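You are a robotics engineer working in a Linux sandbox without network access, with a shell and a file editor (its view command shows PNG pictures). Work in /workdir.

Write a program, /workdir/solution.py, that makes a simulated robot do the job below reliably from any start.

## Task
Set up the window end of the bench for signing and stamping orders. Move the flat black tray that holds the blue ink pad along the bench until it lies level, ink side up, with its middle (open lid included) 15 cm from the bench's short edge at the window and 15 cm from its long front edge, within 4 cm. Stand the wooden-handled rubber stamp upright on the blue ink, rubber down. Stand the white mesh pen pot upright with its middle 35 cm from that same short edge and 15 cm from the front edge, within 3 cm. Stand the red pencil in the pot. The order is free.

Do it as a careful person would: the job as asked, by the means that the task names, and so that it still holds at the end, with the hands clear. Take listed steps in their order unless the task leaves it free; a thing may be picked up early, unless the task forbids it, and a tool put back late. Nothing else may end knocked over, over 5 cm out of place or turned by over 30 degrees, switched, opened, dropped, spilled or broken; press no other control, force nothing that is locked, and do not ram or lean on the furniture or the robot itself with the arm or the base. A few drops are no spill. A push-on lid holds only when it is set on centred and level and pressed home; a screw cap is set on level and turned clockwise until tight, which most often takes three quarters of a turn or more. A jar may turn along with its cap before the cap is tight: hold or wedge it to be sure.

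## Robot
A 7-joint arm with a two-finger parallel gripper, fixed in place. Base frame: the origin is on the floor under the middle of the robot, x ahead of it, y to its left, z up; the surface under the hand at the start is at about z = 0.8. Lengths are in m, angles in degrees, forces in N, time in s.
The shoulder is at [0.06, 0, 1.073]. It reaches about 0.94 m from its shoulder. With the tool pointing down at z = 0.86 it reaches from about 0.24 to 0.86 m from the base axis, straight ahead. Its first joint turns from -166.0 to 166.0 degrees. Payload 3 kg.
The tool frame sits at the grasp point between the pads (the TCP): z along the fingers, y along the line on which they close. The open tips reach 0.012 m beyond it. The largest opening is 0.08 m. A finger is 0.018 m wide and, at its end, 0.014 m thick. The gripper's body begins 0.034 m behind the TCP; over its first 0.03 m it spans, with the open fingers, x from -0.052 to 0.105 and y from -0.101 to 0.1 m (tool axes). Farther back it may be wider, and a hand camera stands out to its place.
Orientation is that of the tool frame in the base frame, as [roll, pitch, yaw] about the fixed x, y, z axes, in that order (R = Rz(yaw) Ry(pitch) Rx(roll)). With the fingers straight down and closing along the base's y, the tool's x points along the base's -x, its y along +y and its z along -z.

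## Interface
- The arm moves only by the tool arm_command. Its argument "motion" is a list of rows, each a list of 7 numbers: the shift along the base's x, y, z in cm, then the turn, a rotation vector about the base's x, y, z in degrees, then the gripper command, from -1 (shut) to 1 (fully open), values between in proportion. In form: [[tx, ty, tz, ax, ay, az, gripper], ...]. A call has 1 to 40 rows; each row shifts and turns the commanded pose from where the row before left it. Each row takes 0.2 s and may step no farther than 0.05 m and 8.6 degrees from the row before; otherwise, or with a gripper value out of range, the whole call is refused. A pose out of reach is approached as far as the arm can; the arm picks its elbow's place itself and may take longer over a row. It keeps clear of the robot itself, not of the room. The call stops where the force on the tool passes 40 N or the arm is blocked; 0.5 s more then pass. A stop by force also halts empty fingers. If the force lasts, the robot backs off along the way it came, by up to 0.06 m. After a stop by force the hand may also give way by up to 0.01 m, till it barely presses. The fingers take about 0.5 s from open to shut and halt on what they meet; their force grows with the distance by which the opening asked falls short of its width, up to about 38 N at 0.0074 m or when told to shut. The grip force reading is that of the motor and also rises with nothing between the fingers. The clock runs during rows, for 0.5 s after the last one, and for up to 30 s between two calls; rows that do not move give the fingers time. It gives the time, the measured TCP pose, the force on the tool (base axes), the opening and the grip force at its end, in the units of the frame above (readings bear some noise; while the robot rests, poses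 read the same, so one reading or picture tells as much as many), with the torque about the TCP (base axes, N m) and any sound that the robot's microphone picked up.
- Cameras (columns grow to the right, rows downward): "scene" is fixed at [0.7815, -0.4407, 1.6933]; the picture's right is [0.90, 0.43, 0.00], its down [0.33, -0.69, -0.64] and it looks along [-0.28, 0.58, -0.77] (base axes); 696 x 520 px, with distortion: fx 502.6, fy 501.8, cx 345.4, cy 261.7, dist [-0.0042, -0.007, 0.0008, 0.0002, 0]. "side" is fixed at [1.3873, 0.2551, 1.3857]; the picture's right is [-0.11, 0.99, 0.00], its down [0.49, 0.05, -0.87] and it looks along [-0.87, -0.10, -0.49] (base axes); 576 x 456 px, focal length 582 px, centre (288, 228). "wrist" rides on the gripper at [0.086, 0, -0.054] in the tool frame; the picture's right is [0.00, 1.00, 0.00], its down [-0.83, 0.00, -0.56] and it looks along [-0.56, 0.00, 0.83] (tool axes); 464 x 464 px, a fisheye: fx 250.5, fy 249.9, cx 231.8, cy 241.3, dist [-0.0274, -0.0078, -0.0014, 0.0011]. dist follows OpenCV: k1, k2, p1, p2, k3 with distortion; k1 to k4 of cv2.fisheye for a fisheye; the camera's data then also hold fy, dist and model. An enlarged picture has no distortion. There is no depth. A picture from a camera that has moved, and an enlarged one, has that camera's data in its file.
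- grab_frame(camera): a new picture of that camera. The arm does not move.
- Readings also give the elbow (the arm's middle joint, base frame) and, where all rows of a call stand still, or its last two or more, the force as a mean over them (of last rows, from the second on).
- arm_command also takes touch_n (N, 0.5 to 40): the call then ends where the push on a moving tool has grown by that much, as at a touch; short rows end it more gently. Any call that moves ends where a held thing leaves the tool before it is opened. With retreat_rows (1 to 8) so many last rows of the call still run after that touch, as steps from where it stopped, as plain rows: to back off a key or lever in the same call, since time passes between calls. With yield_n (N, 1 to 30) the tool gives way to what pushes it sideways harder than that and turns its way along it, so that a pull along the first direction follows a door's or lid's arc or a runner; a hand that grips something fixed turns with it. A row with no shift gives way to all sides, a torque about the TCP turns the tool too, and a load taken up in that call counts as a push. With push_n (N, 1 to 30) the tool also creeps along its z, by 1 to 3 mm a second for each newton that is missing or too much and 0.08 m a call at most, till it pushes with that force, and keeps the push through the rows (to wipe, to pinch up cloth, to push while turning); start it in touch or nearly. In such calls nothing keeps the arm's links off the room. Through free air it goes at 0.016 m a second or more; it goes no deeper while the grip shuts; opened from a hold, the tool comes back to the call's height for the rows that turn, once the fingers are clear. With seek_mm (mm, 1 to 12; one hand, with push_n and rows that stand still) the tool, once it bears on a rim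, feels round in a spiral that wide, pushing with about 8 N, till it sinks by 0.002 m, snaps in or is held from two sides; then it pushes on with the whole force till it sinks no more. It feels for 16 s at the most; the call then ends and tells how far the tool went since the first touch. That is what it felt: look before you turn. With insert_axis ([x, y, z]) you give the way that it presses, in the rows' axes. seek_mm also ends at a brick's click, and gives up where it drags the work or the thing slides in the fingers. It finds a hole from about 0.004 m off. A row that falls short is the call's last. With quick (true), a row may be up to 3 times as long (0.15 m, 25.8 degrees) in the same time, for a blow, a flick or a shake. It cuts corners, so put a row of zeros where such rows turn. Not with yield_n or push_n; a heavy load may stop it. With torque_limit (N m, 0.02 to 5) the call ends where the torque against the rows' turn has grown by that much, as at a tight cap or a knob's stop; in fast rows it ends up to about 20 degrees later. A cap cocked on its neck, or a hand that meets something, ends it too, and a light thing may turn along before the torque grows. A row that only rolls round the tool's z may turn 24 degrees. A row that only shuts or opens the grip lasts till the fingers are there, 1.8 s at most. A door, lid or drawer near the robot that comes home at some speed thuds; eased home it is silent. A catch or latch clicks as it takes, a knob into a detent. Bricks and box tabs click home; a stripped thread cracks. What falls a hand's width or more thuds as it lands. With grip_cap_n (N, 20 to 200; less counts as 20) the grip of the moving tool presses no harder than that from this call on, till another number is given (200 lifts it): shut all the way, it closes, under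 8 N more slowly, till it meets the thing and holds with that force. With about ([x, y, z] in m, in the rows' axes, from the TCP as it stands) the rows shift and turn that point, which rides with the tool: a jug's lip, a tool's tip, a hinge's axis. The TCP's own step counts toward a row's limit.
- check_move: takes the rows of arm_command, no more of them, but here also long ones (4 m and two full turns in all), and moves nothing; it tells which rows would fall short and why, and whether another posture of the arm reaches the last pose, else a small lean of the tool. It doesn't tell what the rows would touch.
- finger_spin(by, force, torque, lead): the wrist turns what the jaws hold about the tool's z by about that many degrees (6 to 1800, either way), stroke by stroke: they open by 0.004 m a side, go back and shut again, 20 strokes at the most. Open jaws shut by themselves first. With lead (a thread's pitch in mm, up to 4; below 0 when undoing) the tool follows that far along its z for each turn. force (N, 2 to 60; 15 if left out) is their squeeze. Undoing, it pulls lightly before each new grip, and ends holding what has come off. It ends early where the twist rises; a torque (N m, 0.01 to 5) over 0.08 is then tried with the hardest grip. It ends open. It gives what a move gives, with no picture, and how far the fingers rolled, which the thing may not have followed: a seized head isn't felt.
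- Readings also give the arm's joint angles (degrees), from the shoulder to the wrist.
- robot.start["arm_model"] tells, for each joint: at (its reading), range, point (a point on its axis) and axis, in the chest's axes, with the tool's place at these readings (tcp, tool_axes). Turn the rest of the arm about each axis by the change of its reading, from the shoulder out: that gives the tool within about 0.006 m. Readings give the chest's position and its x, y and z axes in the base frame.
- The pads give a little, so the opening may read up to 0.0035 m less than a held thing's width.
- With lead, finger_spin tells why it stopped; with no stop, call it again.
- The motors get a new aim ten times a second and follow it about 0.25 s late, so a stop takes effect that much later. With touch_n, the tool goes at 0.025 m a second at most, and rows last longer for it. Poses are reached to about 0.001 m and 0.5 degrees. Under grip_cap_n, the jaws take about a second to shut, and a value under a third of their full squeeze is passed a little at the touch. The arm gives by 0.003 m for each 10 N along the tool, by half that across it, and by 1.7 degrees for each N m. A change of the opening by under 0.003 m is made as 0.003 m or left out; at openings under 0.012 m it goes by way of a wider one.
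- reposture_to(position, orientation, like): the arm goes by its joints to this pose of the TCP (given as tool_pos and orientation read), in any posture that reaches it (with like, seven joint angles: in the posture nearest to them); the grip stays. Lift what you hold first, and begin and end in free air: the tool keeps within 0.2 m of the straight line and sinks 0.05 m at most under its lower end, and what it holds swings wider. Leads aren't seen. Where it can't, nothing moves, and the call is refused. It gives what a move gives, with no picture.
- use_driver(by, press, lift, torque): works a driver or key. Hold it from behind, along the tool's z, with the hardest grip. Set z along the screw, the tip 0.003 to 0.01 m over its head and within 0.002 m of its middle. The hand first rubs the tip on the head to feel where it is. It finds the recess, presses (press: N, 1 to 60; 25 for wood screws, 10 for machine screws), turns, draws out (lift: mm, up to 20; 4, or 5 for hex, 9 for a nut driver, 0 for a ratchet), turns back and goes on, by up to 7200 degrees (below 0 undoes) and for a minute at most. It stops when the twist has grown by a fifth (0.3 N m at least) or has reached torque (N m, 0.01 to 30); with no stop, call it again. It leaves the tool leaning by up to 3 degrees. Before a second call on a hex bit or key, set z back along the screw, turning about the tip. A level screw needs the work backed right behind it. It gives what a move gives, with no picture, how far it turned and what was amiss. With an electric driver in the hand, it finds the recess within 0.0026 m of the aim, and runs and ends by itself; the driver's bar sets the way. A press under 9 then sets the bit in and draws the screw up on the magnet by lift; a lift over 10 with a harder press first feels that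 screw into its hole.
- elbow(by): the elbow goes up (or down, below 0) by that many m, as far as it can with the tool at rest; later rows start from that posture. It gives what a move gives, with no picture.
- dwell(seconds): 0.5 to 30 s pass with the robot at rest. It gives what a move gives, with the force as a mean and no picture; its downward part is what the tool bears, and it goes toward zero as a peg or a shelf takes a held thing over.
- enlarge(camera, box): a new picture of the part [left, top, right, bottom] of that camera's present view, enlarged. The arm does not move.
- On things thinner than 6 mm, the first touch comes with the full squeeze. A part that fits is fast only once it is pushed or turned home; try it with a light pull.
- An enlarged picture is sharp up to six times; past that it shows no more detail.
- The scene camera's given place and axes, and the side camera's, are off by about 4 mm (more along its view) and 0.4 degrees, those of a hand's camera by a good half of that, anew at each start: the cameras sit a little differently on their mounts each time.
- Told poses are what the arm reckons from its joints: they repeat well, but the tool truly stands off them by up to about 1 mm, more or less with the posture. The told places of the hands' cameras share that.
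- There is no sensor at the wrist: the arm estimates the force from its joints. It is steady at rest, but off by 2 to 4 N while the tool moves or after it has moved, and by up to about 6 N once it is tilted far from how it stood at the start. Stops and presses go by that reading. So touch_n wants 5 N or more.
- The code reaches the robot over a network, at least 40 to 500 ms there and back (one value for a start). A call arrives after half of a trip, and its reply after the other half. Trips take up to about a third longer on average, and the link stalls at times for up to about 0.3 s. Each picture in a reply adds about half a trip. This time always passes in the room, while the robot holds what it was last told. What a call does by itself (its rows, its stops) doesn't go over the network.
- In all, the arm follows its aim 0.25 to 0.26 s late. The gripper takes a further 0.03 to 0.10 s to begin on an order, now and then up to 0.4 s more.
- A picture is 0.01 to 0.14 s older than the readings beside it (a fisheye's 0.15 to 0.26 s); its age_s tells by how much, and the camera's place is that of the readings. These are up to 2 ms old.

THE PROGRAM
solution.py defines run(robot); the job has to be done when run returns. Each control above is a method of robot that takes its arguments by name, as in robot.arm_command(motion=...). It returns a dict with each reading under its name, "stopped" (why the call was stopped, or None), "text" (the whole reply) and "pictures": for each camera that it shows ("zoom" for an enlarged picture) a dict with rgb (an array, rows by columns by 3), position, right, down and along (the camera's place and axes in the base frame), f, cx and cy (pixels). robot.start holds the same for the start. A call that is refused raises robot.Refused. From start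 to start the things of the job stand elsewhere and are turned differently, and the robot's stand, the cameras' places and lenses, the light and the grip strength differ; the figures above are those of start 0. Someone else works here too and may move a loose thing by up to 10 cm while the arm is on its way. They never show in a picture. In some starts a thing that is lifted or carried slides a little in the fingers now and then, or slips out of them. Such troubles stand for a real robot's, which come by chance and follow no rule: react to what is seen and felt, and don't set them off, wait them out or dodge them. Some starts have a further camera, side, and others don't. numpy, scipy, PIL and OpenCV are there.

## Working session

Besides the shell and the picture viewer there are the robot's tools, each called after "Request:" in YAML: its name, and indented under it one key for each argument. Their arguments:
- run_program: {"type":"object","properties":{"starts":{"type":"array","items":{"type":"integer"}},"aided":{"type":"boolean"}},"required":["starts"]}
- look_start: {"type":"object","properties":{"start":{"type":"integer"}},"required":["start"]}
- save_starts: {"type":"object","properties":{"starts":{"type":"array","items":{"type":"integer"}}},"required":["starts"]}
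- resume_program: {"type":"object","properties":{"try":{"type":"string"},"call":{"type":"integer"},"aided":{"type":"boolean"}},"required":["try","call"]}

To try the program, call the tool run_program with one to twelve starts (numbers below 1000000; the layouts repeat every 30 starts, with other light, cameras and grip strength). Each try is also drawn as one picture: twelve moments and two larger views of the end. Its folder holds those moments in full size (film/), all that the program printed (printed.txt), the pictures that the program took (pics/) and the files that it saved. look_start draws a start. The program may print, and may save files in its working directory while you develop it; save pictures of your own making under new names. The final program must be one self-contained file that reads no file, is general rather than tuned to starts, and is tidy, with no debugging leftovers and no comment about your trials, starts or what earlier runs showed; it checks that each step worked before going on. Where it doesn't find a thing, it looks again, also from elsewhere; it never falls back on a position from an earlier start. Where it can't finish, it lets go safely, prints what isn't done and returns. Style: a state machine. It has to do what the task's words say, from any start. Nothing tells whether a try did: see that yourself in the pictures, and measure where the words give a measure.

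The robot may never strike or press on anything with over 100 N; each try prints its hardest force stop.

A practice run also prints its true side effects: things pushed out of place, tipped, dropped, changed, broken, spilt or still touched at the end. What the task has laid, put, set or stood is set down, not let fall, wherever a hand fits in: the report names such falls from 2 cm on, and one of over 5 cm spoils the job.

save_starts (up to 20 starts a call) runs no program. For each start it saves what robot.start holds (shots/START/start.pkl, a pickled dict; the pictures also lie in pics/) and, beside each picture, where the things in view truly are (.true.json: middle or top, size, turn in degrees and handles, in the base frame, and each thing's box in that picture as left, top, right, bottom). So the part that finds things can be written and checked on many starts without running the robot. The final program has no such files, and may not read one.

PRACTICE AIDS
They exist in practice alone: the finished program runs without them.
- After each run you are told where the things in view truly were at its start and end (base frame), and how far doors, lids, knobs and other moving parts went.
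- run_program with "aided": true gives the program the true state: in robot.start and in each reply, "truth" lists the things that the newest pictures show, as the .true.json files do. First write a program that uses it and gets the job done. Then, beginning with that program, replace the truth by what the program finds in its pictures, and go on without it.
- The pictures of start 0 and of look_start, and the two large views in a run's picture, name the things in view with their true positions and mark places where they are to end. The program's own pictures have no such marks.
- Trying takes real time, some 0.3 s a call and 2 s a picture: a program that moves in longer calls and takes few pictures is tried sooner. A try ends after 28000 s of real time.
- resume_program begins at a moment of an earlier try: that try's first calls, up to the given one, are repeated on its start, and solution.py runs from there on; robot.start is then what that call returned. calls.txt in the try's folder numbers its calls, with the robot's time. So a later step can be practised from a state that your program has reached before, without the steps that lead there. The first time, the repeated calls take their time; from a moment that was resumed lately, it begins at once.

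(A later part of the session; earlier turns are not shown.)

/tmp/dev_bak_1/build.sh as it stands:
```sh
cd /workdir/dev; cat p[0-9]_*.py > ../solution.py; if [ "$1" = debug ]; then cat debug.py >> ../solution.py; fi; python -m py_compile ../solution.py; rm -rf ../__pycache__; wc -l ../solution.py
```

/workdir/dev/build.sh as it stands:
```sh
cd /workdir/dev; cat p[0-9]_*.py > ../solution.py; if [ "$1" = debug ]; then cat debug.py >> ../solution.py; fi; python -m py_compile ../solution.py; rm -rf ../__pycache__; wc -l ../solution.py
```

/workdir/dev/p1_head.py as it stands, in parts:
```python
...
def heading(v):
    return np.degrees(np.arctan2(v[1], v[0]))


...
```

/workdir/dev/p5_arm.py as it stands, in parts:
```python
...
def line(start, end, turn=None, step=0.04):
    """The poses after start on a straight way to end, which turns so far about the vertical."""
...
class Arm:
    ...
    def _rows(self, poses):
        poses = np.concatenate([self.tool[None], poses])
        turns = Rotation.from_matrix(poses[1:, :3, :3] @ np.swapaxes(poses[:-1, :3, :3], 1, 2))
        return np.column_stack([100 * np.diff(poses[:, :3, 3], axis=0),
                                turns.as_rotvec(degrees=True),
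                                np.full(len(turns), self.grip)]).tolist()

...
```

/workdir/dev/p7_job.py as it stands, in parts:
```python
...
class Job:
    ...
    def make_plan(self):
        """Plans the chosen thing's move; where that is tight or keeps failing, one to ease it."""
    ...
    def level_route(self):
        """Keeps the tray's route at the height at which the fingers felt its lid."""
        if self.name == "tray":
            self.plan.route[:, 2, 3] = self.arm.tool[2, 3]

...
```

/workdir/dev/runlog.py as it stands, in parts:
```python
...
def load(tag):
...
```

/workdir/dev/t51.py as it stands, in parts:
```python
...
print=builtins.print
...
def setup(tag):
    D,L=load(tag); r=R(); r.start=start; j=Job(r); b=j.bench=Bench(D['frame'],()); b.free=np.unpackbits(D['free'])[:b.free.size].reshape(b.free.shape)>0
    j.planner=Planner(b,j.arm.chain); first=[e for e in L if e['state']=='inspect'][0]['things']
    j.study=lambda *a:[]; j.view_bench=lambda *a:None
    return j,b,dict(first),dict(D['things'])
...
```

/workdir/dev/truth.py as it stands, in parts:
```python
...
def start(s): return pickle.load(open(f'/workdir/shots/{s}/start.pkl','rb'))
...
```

Request:
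resume_program:
  try: "038_start102"
  call: 102
  aided: true

```text
start 102: the program ran to its end; ended at 156 s after 14 calls; force stops 0; side effects: ink pad is still touched; picture: runs/041_start102/film.png
truly, at the start (base frame, m): ink pad middle [0.572, 0.297, 0.808], turned 54.0 degrees; bench left end top [0.361, 0.488, 0.8], turned -45.0 degrees; rubber stamp middle [0.44, 0.26, 0.839], turned -90.0 degrees; ink pad top [0.601, 0.276, 0.814], turned 54.0 degrees; pen pot middle [0.655, 0.047, 0.849], turned 6.0 degrees; pencil middle [0.804, -0.011, 0.804], turned 94.0 degrees
truly, at the end (base frame, m): ink pad middle [0.423, 0.42, 0.808], turned 57.0 degrees; bench left end top [0.361, 0.488, 0.8], turned -45.0 degrees; rubber stamp middle [0.454, 0.402, 0.853], turned -125.0 degrees; ink pad top [0.454, 0.401, 0.814], turned 57.0 degrees; pen pot middle [0.655, 0.047, 0.849], turned 6.0 degrees; pencil middle [0.804, -0.011, 0.804], turned 94.0 degrees; measuring jug middle [0.474, 0.757, 0.872], turned 155.0 degrees; wooden clapper middle [0.622, 0.721, 0.822], turned 48.0 degrees
147.5 [0.381, 0.3805, 0.8171] [0.7, -0.4, 0.5] [('rubber stamp', [0.471, 0.386, 0.853])]
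-1.0 [0.4365, 0.3348, 0.8172] [[0.527, 0.34, 0.853]]
1.1 [0.3752, 0.3852, 0.8173] [[0.465, 0.391, 0.853]]
-1.2 [0.4422, 0.3302, 0.8172] [[0.532, 0.336, 0.853]]
1.3 [0.3697, 0.3896, 0.8172] [[0.46, 0.396, 0.853]]
-1.4 [0.448, 0.3256, 0.8169] [[0.538, 0.332, 0.853]]
1.5 [0.3638, 0.3944, 0.8171] [[0.454, 0.402, 0.853]]
```

```bash
cd /workdir && cat > solution.py <<'EOF'
import numpy as np,time
def run(robot):
    time.sleep(0.9)
    d=np.array([-13.1,10.7,0])/7
    r=robot.arm_command(motion=[[0.05,0,0,0,0,0.5,-1]]+[[*d.tolist(),0,0,0.4,-1]]*7)
    g=robot.grab_frame(camera='scene')
    print(r['t'],r['tool_pos'],r['wrist_force'],[(t['name'],t.get('centre')) for t in g['truth'] if 'stamp' in t['name']])
EOF
cd dev; python - <<'EOF'
from t51 import *
j,b,first,last=setup('038_start102'); D,L=load('038_start102')
e=[e for e in L if e['n']==86][0]; e2=[e for e in L if e['n']==91][0]; e3=[e for e in L if e['n']==102][0]; e4=[e for e in L if e['n']==105][0]
b.things=dict(e2['things']); j.name='tray'; j.make_plan(); print(j.plan.route[:3,:3,3],[round(heading(r[:3,0]),1) for r in j.plan.route[:9]]); print(e3['tool'],e4['things']['stamp'][:3,3],e3['things']['stamp'][:3,3])
EOF
```

```text
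[[0.511 0.275 0.817]
 [0.492 0.29  0.817]
 [0.474 0.305 0.817]] [np.float64(-35.4), np.float64(-35.1), np.float64(-34.7), np.float64(-34.3), np.float64(-34.0), np.float64(-33.6), np.float64(-33.3), np.float64(-32.9), np.float64(-32.5)]
[[ 0.81  -0.586  0.001  0.511]
 [-0.586 -0.81  -0.005  0.274]
 [ 0.003  0.003 -1.     0.817]
 [ 0.     0.     0.     1.   ]] [0.602 0.275 0.814] [0.602 0.275 0.814]
```

Request:
resume_program:
  try: "038_start102"
  call: 102
  aided: true

```text
start 102: the program ran to its end; ended at 149 s after 2 calls; force stops 0; side effects: ink pad is still touched; picture: runs/042_start102/film.png
truly, at the start (base frame, m): ink pad middle [0.572, 0.297, 0.808], turned 54.0 degrees; bench left end top [0.361, 0.488, 0.8], turned -45.0 degrees; rubber stamp middle [0.44, 0.26, 0.839], turned -90.0 degrees; ink pad top [0.601, 0.276, 0.814], turned 54.0 degrees; pen pot middle [0.655, 0.047, 0.849], turned 6.0 degrees; pencil middle [0.804, -0.011, 0.804], turned 94.0 degrees
truly, at the end (base frame, m): ink pad middle [0.44, 0.406, 0.808], turned 57.0 degrees; bench left end top [0.361, 0.488, 0.8], turned -45.0 degrees; rubber stamp middle [0.47, 0.386, 0.853], turned -124.0 degrees; ink pad top [0.47, 0.387, 0.814], turned 57.0 degrees; pen pot middle [0.655, 0.047, 0.849], turned 6.0 degrees; pencil middle [0.804, -0.011, 0.804], turned 94.0 degrees; measuring jug middle [0.474, 0.757, 0.872], turned 155.0 degrees; wooden clapper middle [0.622, 0.721, 0.822], turned 48.0 degrees
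148.4 [0.3807, 0.3803, 0.8172] [0.7, -1.1, 1.2] [('rubber stamp', [0.47, 0.386, 0.853])]
```

```bash
cd /workdir && cat > solution.py <<'EOF'
def run(robot):
    print(robot.start['text'][:420])
    g=robot.grab_frame(camera='scene')
EOF
```

```text
(no output)
```

Request:
resume_program:
  try: "038_start102"
  call: 103
  aided: true

```text
start 102: the program ran to its end; ended at 149 s after 1 calls; force stops 0; side effects: stamp tipped; ink pad is still touched; picture: runs/043_start102/film.png
truly, at the start (base frame, m): ink pad middle [0.572, 0.297, 0.808], turned 54.0 degrees; bench left end top [0.361, 0.488, 0.8], turned -45.0 degrees; rubber stamp middle [0.44, 0.26, 0.839], turned -90.0 degrees; ink pad top [0.601, 0.276, 0.814], turned 54.0 degrees; pen pot middle [0.655, 0.047, 0.849], turned 6.0 degrees; pencil middle [0.804, -0.011, 0.804], turned 94.0 degrees
truly, at the end (base frame, m): ink pad middle [0.439, 0.406, 0.808], turned 57.0 degrees; bench left end top [0.361, 0.488, 0.8], turned -45.0 degrees; rubber stamp middle [0.653, 0.248, 0.816], turned -123.0 degrees; ink pad top [0.47, 0.387, 0.814], turned 57.0 degrees; pen pot middle [0.655, 0.047, 0.849], turned 6.0 degrees; pencil middle [0.804, -0.011, 0.804], turned 94.0 degrees; measuring jug middle [0.474, 0.757, 0.872], turned 155.0 degrees; wooden clapper middle [0.622, 0.721, 0.822], turned 48.0 degrees
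t: 148.4
tool_pos: [0.3804, 0.3803, 0.8175]
orientation: [-179.7, 0.0, -33.0]
wrist_force: [1.1, -1.5, 0.3]
ft_torque: [0.35, -0.02, -0.03]
finger_gap: 0.002
finger_force: 37.6
joint angles: [41.3, 19.3, 7.7, 137.7, -6.4, 23.0, -92.6]
elbow: [0.1888, 0.128, 1.3439]
joints allow a turn about the tool's z of: [260.0, -150.0]
chest position: [-0.0001, 0.0001, 1.073]
chest axes: [[1.0, 0.0001, -0.0001], [-0.0001, 1.0, 0.
```

```bash
cd /workdir/dev; python - <<'EOF'
from t51 import *
j,b,first,last=setup('038_start102'); D,L=load('038_start102')
e2=[e for e in L if e['n']==91][0]; e3=[e for e in L if e['n']==102][0]
b.things=dict(e2['things']); j.name='tray'; j.make_plan()
t=e3['tool']; j.arm.reading=dict(tool_pos=t[:3,3],orientation=Rotation.from_matrix(t[:3,:3]).as_euler('xyz',degrees=True)); j.arm.grip=-1; j.level_route()
leg=j.plan.route[:8]; poses=np.concatenate([line(a,b,step=CARRY_STEP) for a,b in zip([j.arm.tool,*leg],leg)])
rows=np.round(j.arm._rows(poses),4); print(rows[:3],len(rows),poses[-1,:3,3])
open('/workdir/solution.py','w').write(f'''import time
def run(robot):
    time.sleep(0.9)
    r=robot.arm_command(motion={rows.tolist()})
    g=robot.grab_frame(camera='scene')
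    print(r['t'],r['tool_pos'],r['wrist_force'],[(t['name'],t.get('centre')) for t in g['truth'] if 'stamp' in t['name']])
''')
EOF
```

```text
[[-0.01   0.052  0.     0.279  0.046  0.48  -1.   ]
 [-1.875  1.516  0.     0.    -0.     0.361 -1.   ]
 [-1.875  1.516  0.     0.     0.     0.361 -1.   ]] 8 [0.38  0.381 0.817]
```

Request:
resume_program:
  try: "038_start102"
  call: 102
  aided: true

```text
start 102: the program ran to its end; ended at 149 s after 2 calls; force stops 0; side effects: ink pad is still touched; picture: runs/044_start102/film.png
truly, at the start (base frame, m): ink pad middle [0.572, 0.297, 0.808], turned 54.0 degrees; bench left end top [0.361, 0.488, 0.8], turned -45.0 degrees; rubber stamp middle [0.44, 0.26, 0.839], turned -90.0 degrees; ink pad top [0.601, 0.276, 0.814], turned 54.0 degrees; pen pot middle [0.655, 0.047, 0.849], turned 6.0 degrees; pencil middle [0.804, -0.011, 0.804], turned 94.0 degrees
truly, at the end (base frame, m): ink pad middle [0.439, 0.406, 0.808], turned 57.0 degrees; bench left end top [0.361, 0.488, 0.8], turned -45.0 degrees; rubber stamp middle [0.486, 0.376, 0.853], turned -123.0 degrees; ink pad top [0.469, 0.386, 0.814], turned 57.0 degrees; pen pot middle [0.655, 0.047, 0.849], turned 6.0 degrees; pencil middle [0.804, -0.011, 0.804], turned 94.0 degrees; measuring jug middle [0.474, 0.757, 0.872], turned 155.0 degrees; wooden clapper middle [0.622, 0.721, 0.822], turned 48.0 degrees
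148.4 [0.3799, 0.3803, 0.8171] [1.2, -1.2, 0.5] [('rubber stamp', [0.486, 0.376, 0.853])]
```

```bash
cd /workdir && cat > solution.py <<'EOF'
import numpy as np
def run(robot):
    def rel():
        T={t['name']:np.array(t['centre']) for t in robot.grab_frame(camera='scene')['truth'] if 'centre' in t}
        return T['rubber stamp']-T['ink pad']
    d=np.array([-13.1,10.7,0]); s=1; last=rel()
    for n,lift in ((21,0),(14,0),(7,0.15),(7,0)):
        out=[]
        for tx,ty in ((0.28,0.05),(0.28,0.05),(0.5,0),(0,0.4),(0,-0.4),(-0.3,0)):
            r=robot.arm_command(motion=[[0,0.05*s,lift,tx,ty,0,-1]]+[[*(s*d/n).tolist(),0,0,2.5*s/n,-1]]*n); f=r['wrist_force']
            robot.arm_command(motion=[[0,0,-lift,-tx,-ty,0,-1]])
            now=rel(); out.append(round(1000*np.linalg.norm(now-last))); last=now; s=-s
        print(n,lift,out,last.round(3))
EOF
```

```text
(no output)
```

Request:
resume_program:
  try: "038_start102"
  call: 102
  aided: true

```text
start 102: the program ran to its end; ended at 253 s after 73 calls; force stops 0; side effects: ink pad is still touched; picture: runs/045_start102/film.png
truly, at the start (base frame, m): ink pad middle [0.572, 0.297, 0.808], turned 54.0 degrees; bench left end top [0.361, 0.488, 0.8], turned -45.0 degrees; rubber stamp middle [0.44, 0.26, 0.839], turned -90.0 degrees; ink pad top [0.601, 0.276, 0.814], turned 54.0 degrees; pen pot middle [0.655, 0.047, 0.849], turned 6.0 degrees; pencil middle [0.804, -0.011, 0.804], turned 94.0 degrees
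truly, at the end (base frame, m): ink pad middle [0.572, 0.295, 0.808], turned 54.0 degrees; rubber stamp middle [0.606, 0.284, 0.853], turned -128.0 degrees; ink pad top [0.601, 0.274, 0.814], turned 54.0 degrees; pen pot middle [0.655, 0.047, 0.849], turned 6.0 degrees; pencil middle [0.804, -0.011, 0.804], turned 94.0 degrees; cutting mat middle [0.931, 0.303, 0.801], turned -35.0 degrees
21 0 [5, 3, 6, 2, 6, 3] [ 0.032 -0.016  0.045]
14 0 [2, 2, 3, 1, 2, 3] [ 0.033 -0.014  0.045]
7 0.15 [1, 1, 2, 2, 2, 1] [ 0.034 -0.013  0.045]
7 0 [2, 1, 2, 2, 2, 2] [ 0.034 -0.011  0.045]
```

```bash
cd /workdir/dev && sh build.sh && wc -l ../solution.py p[0-9]_*.py && cat p7*.py
```

```text
1692 ../solution.py
  1692 ../solution.py
   137 p1_head.py
   206 p2_pics.py
   266 p3_things.py
    95 p4_bench.py
   189 p5_arm.py
   268 p6_plan.py
   531 p7_job.py
  3384 total


# ---------------------------------------------------------------- the job

TRAY_SPOT, POT_SPOT = (0.15, 0.15), (0.35, 0.15)       # from the window end and the front edge
TASKS = {
    "tray": "the ink tray is not at its place",
    "stamp": "the stamp is not standing on the ink",
    "pot": "the pen pot is not standing at its place",
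    "pencil": "the pencil is not standing in the pot",
}
SUPPORT = {"stamp": "tray", "pencil": "pot"}
CARRY_STEP = 0.028
# Views: along the bench, across it, height, and the camera's side of the hand (0 is along).
# Views for the corner are reckoned from the front edge abreast of the robot, away from the things.
CORNER_VIEWS = [(0.04, 0.08, 0.36), (0.14, 0.06, 0.3), (0.11, 0.15, 0.33), (0.18, 0.04, 0.38),
                (0, 0.04, 0.26), (-0.15, 0.08, 0.36), (-0.25, 0.06, 0.3)]
SURVEY = [(0.25, 0.24, 0.28, 180), (0.5, 0.29, 0.27, 180), (0.78, 0.28, 0.27, 170),
          (0.9, 0.1, 0.28, 235)]
SEARCH = [(along, across, 0.3, side) for across, side in ((0.18, 270), (0.1, 200))
          for along in (0.25, 0.5, 0.75, 1.05)]
FEW_TRIES, MOST_TRIES, MOST_STEPS = 6, 12, 500


class Job:
    """The state machine: each state is a method that returns the next one, or None at the end."""

    def __init__(self, robot):
        self.robot, self.arm = robot, Arm(robot)
        self.bench = self.planner = None
        self.range = {}                 # how far off the camera was when a thing was measured
        self.tries = Counter()
        self.balks = 0                  # setbacks since a thing was last got hold of
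        self.name = self.goals = self.plan = None
        self.waiting = None             # the thing for which another has last made way
        self.first_gap = self.red_end = self.ascent = None      # of the hold in progress
        self.holding = self.checked = False

    def run(self):
        state = self.find_bench
        for _ in range(MOST_STEPS):
            try:
                state = state()
            except (Setback, self.robot.Refused) as trouble:
                print(f"{state.__name__} ({self.name}): {trouble}")
                self.tries[self.name] += 1
                state = self.recover if self.bench else self.finish
            if state is None:
                return
        self.let_go()
        self.finish()

    # ---- moving the empty hand

    def travel(self, end):
        arm = self.arm
        change = np.abs(arm.tool - end)
        if change[:3, :3].max() < 0.3 and change[:3, 3].max() < 0.04:
            return arm.move(end)
        if arm.tool[2, 3] < TRAVEL_Z - 0.005:
            arm.move(arm.chain.aloft(arm.tool), slack=0.03)
        arm.centre_elbow()
        arm.swing_to(arm.chain.aloft(end))
        arm.centre_elbow()
        if np.abs(arm.tool - end).max() > 0.01:
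            arm.move(end, slack=0.03)

    def view(self, point, camera_heading=None):
        """Goes to a point, by default with the camera toward the robot, and takes a picture."""
        point = self.arm.chain.within_reach(point)
        if camera_heading is None:
            camera_heading = heading(self.arm.chain.shoulder - point)
        self.travel(fingers_down(point, camera_heading))
        return self.arm.picture()

    def view_bench(self, along, across, height, side):
        direction = self.bench.frame[:3, :3] @ pose(z=side)[:3, 0]
        return self.view(self.bench.at(along, across, height), heading(direction))

    # ---- seeing

    def sight(self, picture, name, near, radius):
        """The best fit of a thing near a place, in any way that it may rest."""
        found = sightings(picture, name, near, radius)
        support = self.bench.things.get(SUPPORT.get(name))
        if support is not None and np.linalg.norm(support[:2, 3] - near[:2]) < radius + 0.05:
            if name == "pencil":
                found = [s for s in found if self.bench.distance_to(
                    "pot", apply(s.pose, box_points(SHAPES[name].boxes, 0.02))).min() > -0.004]
                found.append(sight_pencil_in_pot(picture, support))
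            else:
                on_ink = sightings(picture, name, anchor_of("tray", support), 0.06,
                                   BENCH_Z + INK[2], 2)
                found = ([s for s in found if not over_ink_half(support, s.pose[:3, 3])]
                         + [s for s in on_ink if over_ink_half(support, s.pose[:3, 3])])
        found = [s for s in found if self.bench.local(s.pose[:3, 3])[:2].min() > -0.01]
        return max(found, key=lambda s: s.score, default=Sighting(0, None))

    def update(self, picture, name):
        """Measures a thing anew if the picture shows it; tells whether it did."""
        known = self.bench.things.get(name)
        if known is None:
            found = self.sight(picture, name, picture.origin, 0.45)
        else:
            anchor = anchor_of(name, known)
            if np.linalg.norm(anchor - picture.origin) > 0.55:
                return False
            if name == "pencil" and self.in_place(name):
                found, rivals = sight_pencil_in_pot(picture, self.bench.things["pot"]), []
            else:
                found = settle(picture, name, known)
                rivals = [settle(picture, name, turned_round(name, known))]
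            if found.score < SURE + 0.1:
                rivals.append(self.sight(picture, name, anchor, 0.16))
            for rival in rivals:
                if rival.score > found.score + BETTER:
                    found = rival
        if found.score < SURE:
            return (known is not None and found.score > LIKELY
                    and moved(name, known, found.pose) < 0.006)
        distance = np.linalg.norm(anchor_of(name, found.pose) - picture.origin)
        if (known is None or distance < max(self.range[name], 0.3)
                or moved(name, known, found.pose) > 0.025):
            self.bench.note(name, found.pose)
            self.range[name] = distance
        return True

    def study(self, picture, names=tuple(TASKS)):
        """Takes a picture into the map; gives the names of the things that it shows."""
        self.bench.carve(picture)
        return [name for name in names if self.update(picture, name)]

    # ---- what is left to do

    def in_place(self, name, margin=0.0):
        things = self.bench.things
        if name not in things or SUPPORT.get(name, name) not in things:
            return False
        thing = things[name]
        if name in ("tray", "pot"):
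            spot, slack = (TRAY_SPOT, 0.028) if name == "tray" else (POT_SPOT, 0.02)
            return np.linalg.norm(self.bench.local(thing[:3, 3])[:2] - spot) < slack - margin
        on_support = np.linalg.inv(things[SUPPORT[name]]) @ thing
        if name == "pencil":
            return abs(thing[2, 0]) > 0.7 and np.linalg.norm(on_support[:2, 3]) < POT_RADIUS
        block = apply(on_support, corners(*STAMP_BLOCK))[:, :2] - INK[:2]
        return tilt(thing) < 5 and (np.abs(block) + margin < INK_HALF - 0.001).all()

    def toppled(self, name):
        return name == "stamp" and tilt(self.bench.things.get(name, pose())) > 80

    def goals_for(self, name):
        bench, lift = self.bench, HANDLING[name].lift * UP
        if name in ("tray", "pot"):
            spot = bench.at(*(TRAY_SPOT if name == "tray" else POT_SPOT))
            return [Goal(pose(spot, z=yaw), lift, 0) for yaw in range(0, 360, 15)]
        support = bench.things[SUPPORT[name]]
        if self.toppled(name):
            return self.parking_for(name)
        if name == "stamp":
            return [Goal(support @ pose(INK, z=yaw), lift - INK[2] * UP, 0) for yaw in (0, 180)]
        goals = []
        for azimuth, lean, end in itertools.product(range(0, 360, 20), (14, 24), (1, -1)):
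            foot = 0.046 * np.tan(np.radians(lean))
            leaning = -pose(z=azimuth)[:3, 0]
            # Should it slip while it is upright, it is to fall along the bench and not off it.
            along, across, _ = leaning @ bench.frame[:3, :3]
            goals.append(Goal(pencil_in_pot(support, azimuth, lean, end, foot),
                              1.25 * foot * leaning + 0.118 * UP,
                              lean / 150 + 0.8 * max(-across, 0) + 0.08 * (1 - along)))
        return goals

    def parking_for(self, name, keep_clear=None, rests=None):
        """Goals on free wood near a thing, away from the points to keep clear."""
        bench, here = self.bench, self.bench.things[name]
        spots = level_grid(bench.frame, np.arange(0.2, 0.95, 0.03), np.arange(0.1, 0.3, 0.02))
        spots = spots.reshape(-1, 3)
        cost = np.linalg.norm(spots - here[:3, 3], axis=1) / 2 + crowding(
            bench.room(spots + 0.005 * UP, (name,)) - SHAPES[name].size + 0.01)
        cost += crowding(bench.room(spots + 0.12 * UP, (name,)) - (0.16 if rests else 0.05))
        cost += ramp(np.linalg.norm((spots - self.arm.chain.shoulder)[:, :2], axis=1), 0.7, 0.85)
        if keep_clear is not None:
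            apart = spatial.cKDTree(keep_clear[:, :2]).query(spots[:, :2])[0]
            cost += 3 * crowding(apart - SHAPES[name].size + 0.015)
        rests = rests or [pose(z=heading(here[:3, 0]) + yaw) @ SHAPES[name].rests[0].pose
                          for yaw in range(0, 360, 45)]
        return [Goal(shifted(rest, spots[i]), HANDLING[name].lift * UP, cost[i])
                for i in np.argsort(cost)[:6] for rest in rests]

    # ---- states

    def find_bench(self):
        """Finds the front edge below the things, and then the corner at the window."""
        arm = self.arm
        pictures = [arm.as_picture(arm.reading, camera) for camera in arm.reading["pictures"]]
        arm.open_to(OPEN)
        height = max(arm.tool[2, 3], BENCH_Z + 0.33)
        arm.move(shifted(arm.tool, (height - arm.tool[2, 3]) * UP))
        place, front = np.array([0.55, 0, BENCH_Z]), None
        for aside, least in ((0, None), (-15, CLEAR_FRONT), (15, CLEAR_FRONT), (-30, MIN_FRONT)):
            seen = [s for picture in pictures
                    for s in sightings(picture, "tray", place, 0.75, count=3)]
            best = max(seen, key=lambda s: s.score, default=None)
            if best and best.score > SURE + 0.1:
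                place = best.pose[:3, 3]
            above = arm.chain.within_reach(np.append(place[:2], height), 0.6)
            pictures.append(self.view(pose(z=aside)[:3, :3] @ above))
            front = find_front_edge(pictures, place, least) if least else None
            if front is not None:
                break
        if front is None:
            raise Setback("the bench's front edge was not found")
        away = -np.sign((place - front[:3, 3]) @ front[:3, 0])
        near, corner = [], None
        for along, across, up in CORNER_VIEWS:
            point = apply(front, np.array([[away * along, across, up]]))[0]
            near.append(self.view(point, heading(-front[:3, 1])))
            corner = find_corner(near, front) if len(near) > 2 else None
            if corner is not None:
                break
        if corner is None:
            raise Setback("the bench's corner was not found")
        self.bench = Bench(refine_corner(near, corner), (TRAY_SPOT, POT_SPOT))
        self.planner = Planner(self.bench, arm.chain)
        for picture in pictures + near:
            if picture.on_hand:
                self.study(picture)
        return self.survey

    def survey(self):
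        for view in SURVEY:
            self.study(self.view_bench(*view))
        return self.choose

    def choose(self):
        """Takes up a thing that is not in place: a toppled one first, a troublesome one last."""
        for name in sorted(TASKS, key=lambda n: (self.tries[n] > FEW_TRIES, not self.toppled(n),
                                                 n != self.waiting)):
            if self.in_place(name) or self.tries[name] >= MOST_TRIES:
                continue
            if name not in SUPPORT or SUPPORT[name] in self.bench.things:
                self.name, self.checked = name, False
                return self.inspect if name in self.bench.things else self.search
        return self.finish if self.checked or self.tries[None] >= MOST_TRIES else self.check

    def search(self):
        """Looks for a missing thing where a fixed camera suggests, and then all along the bench."""
        name, middle = self.name, self.bench.at(0.6, 0.2)
        self.view_bench(*SEARCH[0])
        hint = self.sight(self.arm.picture("scene"), name, middle, 0.65)
        if hint.score > LIKELY and name in self.study(self.view(hint.pose[:3, 3] + 0.25 * UP)):
            return self.choose
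        for view in SEARCH:
            if name in self.study(self.view_bench(*view)):
                return self.choose
        self.tries[name] += MOST_TRIES // 3
        raise Setback("not found")

    def inspect(self):
        """Measures the chosen thing from straight above."""
        point = np.append(self.bench.things[self.name][:2, 3], TRAVEL_Z + 0.01)
        for turn in (0, 70):
            camera_heading = heading(self.arm.chain.shoulder - point) + turn
            if self.name in self.study(self.view(point, camera_heading)):
                return self.choose if self.in_place(self.name, 0.005) else self.make_plan
        del self.bench.things[self.name]
        raise Setback("it is no longer where it was")

    def make_plan(self):
        """Plans the chosen thing's move; where that is tight or keeps failing, one to ease it."""
        name, things, planner = self.name, self.bench.things, self.planner
        direct = partial(self.goals_for, name)
        plan = planner.pick(name, direct())
        room = plan.room if plan else -1
        best = min(room, 0) if self.balks > 2 else room, name, direct, plan
        for mover, goals, first, skip in self.easing_moves(room) if best[0] < ROOMY else ():
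            if first and first.room > best[0] and self.tries[mover] < MOST_TRIES:
                before = dict(things)
                self.bench.shift(mover, first.goal.pose)
                onward = planner.pick(name, direct(), skip)
                things.update(before)
                eased = min(first.room, onward.room) if onward else -1
                if eased > best[0] + 0.003 * (best[0] >= TIGHT):
                    best = eased, mover, goals, first
            if best[0] > ROOMY:
                break
        if best[0] < TIGHT:
            self.study(self.view_bench(*SEARCH[self.tries[name] % len(SEARCH)]))
            raise Setback("there is no room to take it")
        _, self.name, self.goals, self.plan = best
        self.waiting = name if self.name != name else None
        return self.approach

    def easing_moves(self, room):
        """Moves that may make room: the thing to move, its goals, a plan, and what to move next."""
        def move(mover, goals, later=()):
            return mover, goals, self.planner.pick(mover, goals()), later

        def clearing(movable, room):
            for count in range(1, len(movable) + 1):
                for blockers in itertools.combinations(movable, count):
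                    free = self.planner.pick(name, self.goals_for(name), blockers)
                    if free and free.room > room + 0.004:
                        room, (mover, *later) = free.room, blockers
                        if (name, mover) == ("tray", "stamp") and not self.in_place(mover):
                            yield move(mover, partial(self.goals_for, mover), later)
                        lane = self.planner.lane(name, free)
                        yield move(mover, partial(list, self.parking_for(mover, lane)), later)

        name = self.name
        others = [n for n in self.bench.things if n != name]
        loose = [n for n in others if n in self.bench.riders(name) or not self.in_place(n)]
        yield from clearing(loose, room)
        if self.toppled(name):
            for turn in (-45, -90, 90, 0):
                lying = pose(z=heading(self.bench.frame[:3, 1]) - 90 + turn) @ STAMP_LYING
                yield move(name, partial(list, self.parking_for(name, rests=[lying])))
        yield move(name, partial(list, self.parking_for(name)))
        if name == "pencil":
            for plan in sorted(self.planner.rakes(), key=lambda plan: plan.cost):
                yield name, list, plan, ()
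        if room < TIGHT:
            yield from clearing([n for n in others if n not in loose and n not in SUPPORT], room)

    def approach(self):
        """Comes down on the thing in two stages, looking each time whether it is still there."""
        name, arm, things = self.name, self.arm, self.bench.things
        planned = things[name]
        self.travel(backed(planned @ self.plan.grasp.pick, HOVER))
        arm.open_to(self.plan.grasp.opening)
        for stand_off in (HOVER, NEAR):
            if stand_off == NEAR:
                arm.move(backed(things[name] @ self.plan.grasp.pick, NEAR), step=0.02)
            if name not in self.study(arm.picture()):
                raise Setback("it is not under the hand")
            if moved(name, planned, things[name]) > 0.015:
                raise Setback("it has moved")
            things[name] = aligned(name, things[name], planned)
        return self.rake if self.plan.route is None else self.grasp

    def come_down(self):
        """Brings the open fingers to the planned grasp by feel; gives that pose."""
        arm = self.arm
        target = self.bench.things[self.name] @ self.plan.grasp.pick
        arm.move(backed(target, NEAR - 0.01))
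        arm.feel_to(backed(target, -0.006 * HANDLING[self.name].felt))
        if arm.tool[2, 3] > target[2, 3] + 0.0045:
            raise Setback("the fingers met something on the way down")
        return target

    def rake(self):
        """Draws the pencil sideways with the open fingers, to where they can close on it."""
        arm = self.arm
        self.come_down()
        self.tries["pencil"] += 1
        arm.move(shifted(arm.tool, 0.001 * UP))
        end = self.plan.goal.pose @ self.plan.grasp.hold
        end[2, 3] = arm.tool[2, 3]
        arm.feel_to(end)
        self.bench.shift("pencil", self.plan.goal.pose)
        arm.back_off(HOVER)
        return self.review

    def grasp(self):
        """Shuts the fingers on the thing and lifts it to the height of its route."""
        name, arm, handling = self.name, self.arm, HANDLING[self.name]
        target = self.come_down()
        if name == "tray":
            arm.move(shifted(arm.tool, 0.001 * UP))
        arm.open_to(handling.shut, GENTLE_GRIP_N if name == "pencil" else FULL_GRIP_N)
        if not handling.held[0] < arm.gap < handling.held[1]:
            raise Setback("the fingers did not get hold of it")
        self.red_end = self.ascent = None
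        if name == "pencil" and np.linalg.inv(self.plan.grasp.hold)[0, 3] > 0.02:
            self.red_end = red_end(arm.picture(), arm.tool)
        self.holding, self.balks = True, 0
        self.tries[name] += 1
        rise = np.clip(self.plan.route[0, 2, 3] - target[2, 3], 0, 0.05)
        arm.move(shifted(arm.tool, rise * UP), step=0.015)
        arm.open_to(handling.shut)
        self.first_gap = arm.gap
        self.level_route()
        return self.carry

    def level_route(self):
        """Keeps the tray's route at the height at which the fingers felt its lid."""
        if self.name == "tray":
            self.plan.route[:, 2, 3] = self.arm.tool[2, 3]

    def check_hold(self):
        if self.arm.gap < HANDLING[self.name].held[0]:
            raise Setback("it has slipped out of the fingers")

    def follow_hand(self):
        """Records the held thing where the hand has it."""
        self.bench.shift(self.name, self.arm.tool @ np.linalg.inv(self.plan.grasp.hold))

    def follow_swing(self, picture):
        """Corrects the hold if the pencil has swung in the fingers; tells whether it has."""
        tool, grasp = self.arm.tool, self.plan.grasp
        if self.red_end is None or (now := red_end(picture, tool)) > self.red_end - 2:
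            return False
        eye = (picture.origin - tool[:3, 3]) @ tool[:3, :3]
        hold = swung_hold(grasp.hold, eye, self.red_end, now)
        self.plan, self.red_end = self.plan._replace(grasp=grasp._replace(hold=hold)), now
        return True

    def carry(self):
        """Checks the hold and the way ahead, and goes one leg of the route; legs end low."""
        name, arm = self.name, self.arm
        picture = arm.picture()
        self.check_hold()
        if abs(arm.gap - self.first_gap) > 0.0015 and len(self.plan.route):
            raise Setback("it has slid in the fingers")
        swung = self.follow_swing(picture)
        self.follow_hand()
        before = dict(self.bench.things)
        self.study(picture, [n for n in before if n != name])
        if swung or any(moved(n, before[n], self.bench.things[n]) > 0.008 for n in before):
            plan = self.planner.carry(name, arm.tool, self.plan.grasp, self.goals())
            if plan is None or plan.room < min(ROOMY / 2, self.plan.room - 0.003):
                raise Setback("the way is no longer clear")
            self.plan = plan
            self.level_route()
        route = self.plan.route
        if len(route) == 0:
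            return self.place
        low = np.count_nonzero(route[:, 2, 3] < route[0, 2, 3] + 0.005)
        leg = route[:8 if low > 11 else low if low > 2 else None]
        if leg[-1, 2, 3] > leg[0, 2, 3] + 0.06:
            self.ascent = np.concatenate([arm.tool[None], leg])
        arm.follow(leg, CARRY_STEP)
        self.plan = self.plan._replace(route=route[len(leg):])
        return self.carry

    def place(self):
        """Lets the thing down until it stands, and takes the hand away."""
        name, arm, goal = self.name, self.arm, self.plan.goal
        if name != "tray":
            target, back = goal.pose @ self.plan.grasp.hold, unit(goal.approach)
            stages = [(0.06, 0.003)] if name == "pencil" else []
            for above, step in stages + [(0.008, 0.003), (-HANDLING[name].beyond, 0.0015)]:
                left = arm.feel_to(shifted(target, above * back), step)
                if left > 0.004:
                    break
            self.check_hold()
            if above + left > 0.03:
                arm.move(shifted(target, goal.approach), step=0.02)
                raise Setback("it met something on the way down")
        self.follow_hand()
        self.holding = False
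        arm.open_to(min(arm.gap + 0.028, self.plan.grasp.opening))
        arm.back_off(HOVER)
        return self.review

    def review(self):
        """Measures the thing that the hand has just left."""
        near = self.bench.things.pop(self.name)[:3, 3]
        self.arm.open_to(OPEN)
        for look in range(3):
            picture = self.arm.picture() if look == 0 else self.view(
                np.append(near[:2], TRAVEL_Z + 0.02), heading(-near) + 70 * (look - 1))
            self.study(picture, list(self.bench.things))
            found = self.sight(picture, self.name, near, 0.12 + 0.1 * look)
            if found.score > SURE:
                self.bench.note(self.name, found.pose)
                self.range[self.name] = np.linalg.norm(found.pose[:3, 3] - picture.origin)
                break
        return self.choose

    def recover(self):
        """Frees the hand after a setback."""
        was_holding = self.holding
        self.planner.mishaps.append(self.arm.tool)
        self.balks += not was_holding
        self.let_go()
        return self.review if was_holding else self.choose

    def let_go(self):
        """Sets down whatever is still held, opens the fingers and lifts the hand clear."""
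        arm = self.arm
        if self.holding:
            self.holding = False
            self.follow_hand()
            if arm.gap > HANDLING[self.name].held[0] and self.name != "tray":
                self.set_down()
        if arm.tool[2, 3] < TRAVEL_Z - 0.005:
            if self.name and arm.gap < HANDLING[self.name].held[1]:
                arm.open_to(arm.gap + 0.025)
            with suppress(Setback):
                arm.back_off(np.clip(BENCH_Z + 0.15 - arm.tool[2, 3], 0.01, HOVER))
        arm.open_to(OPEN)

    def set_down(self):
        """Takes the held thing back down any ascent, and sets it by feel on free wood."""
        name, arm = self.name, self.arm
        if self.ascent is not None:
            reached = np.argmin(np.abs(self.ascent - arm.tool).max((1, 2)))
            with suppress(Setback):
                arm.follow(self.ascent[reached::-1], CARRY_STEP)
            self.follow_hand()
        below = shifted(self.bench.things[name], -HANDLING[name].lift * UP)
        if self.bench.thing_room(name, below[None])[0] < ROOMY:
            plan = self.planner.carry(name, arm.tool, self.plan.grasp, self.parking_for(name))
            if plan and plan.room > TIGHT:
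                with suppress(Setback):
                    arm.follow(plan.route, CARRY_STEP)
        for _ in range(3):
            if arm.feel_to(shifted(arm.tool, -0.1 * UP)) > 0.004:
                break
        self.follow_hand()

    def check(self):
        """Looks the finished end of the bench over with the hand clear of everything."""
        self.name, seen = None, set()
        for view in ((0.27, 0.16, 0.26, 270), (0.3, 0.15, 0.26, 190)):
            seen.update(self.study(self.view_bench(*view)))
        for name in TASKS:
            if self.in_place(name) and name not in seen:
                del self.bench.things[name]
                self.tries[name] += 1
        self.checked = True
        return self.choose

    def finish(self):
        left = [text for name, text in TASKS.items() if not (self.bench and self.in_place(name))]
        print("Not done: " + "; ".join(left) + "." if left else "Done.")


def run(robot):
    Job(robot).run()
```

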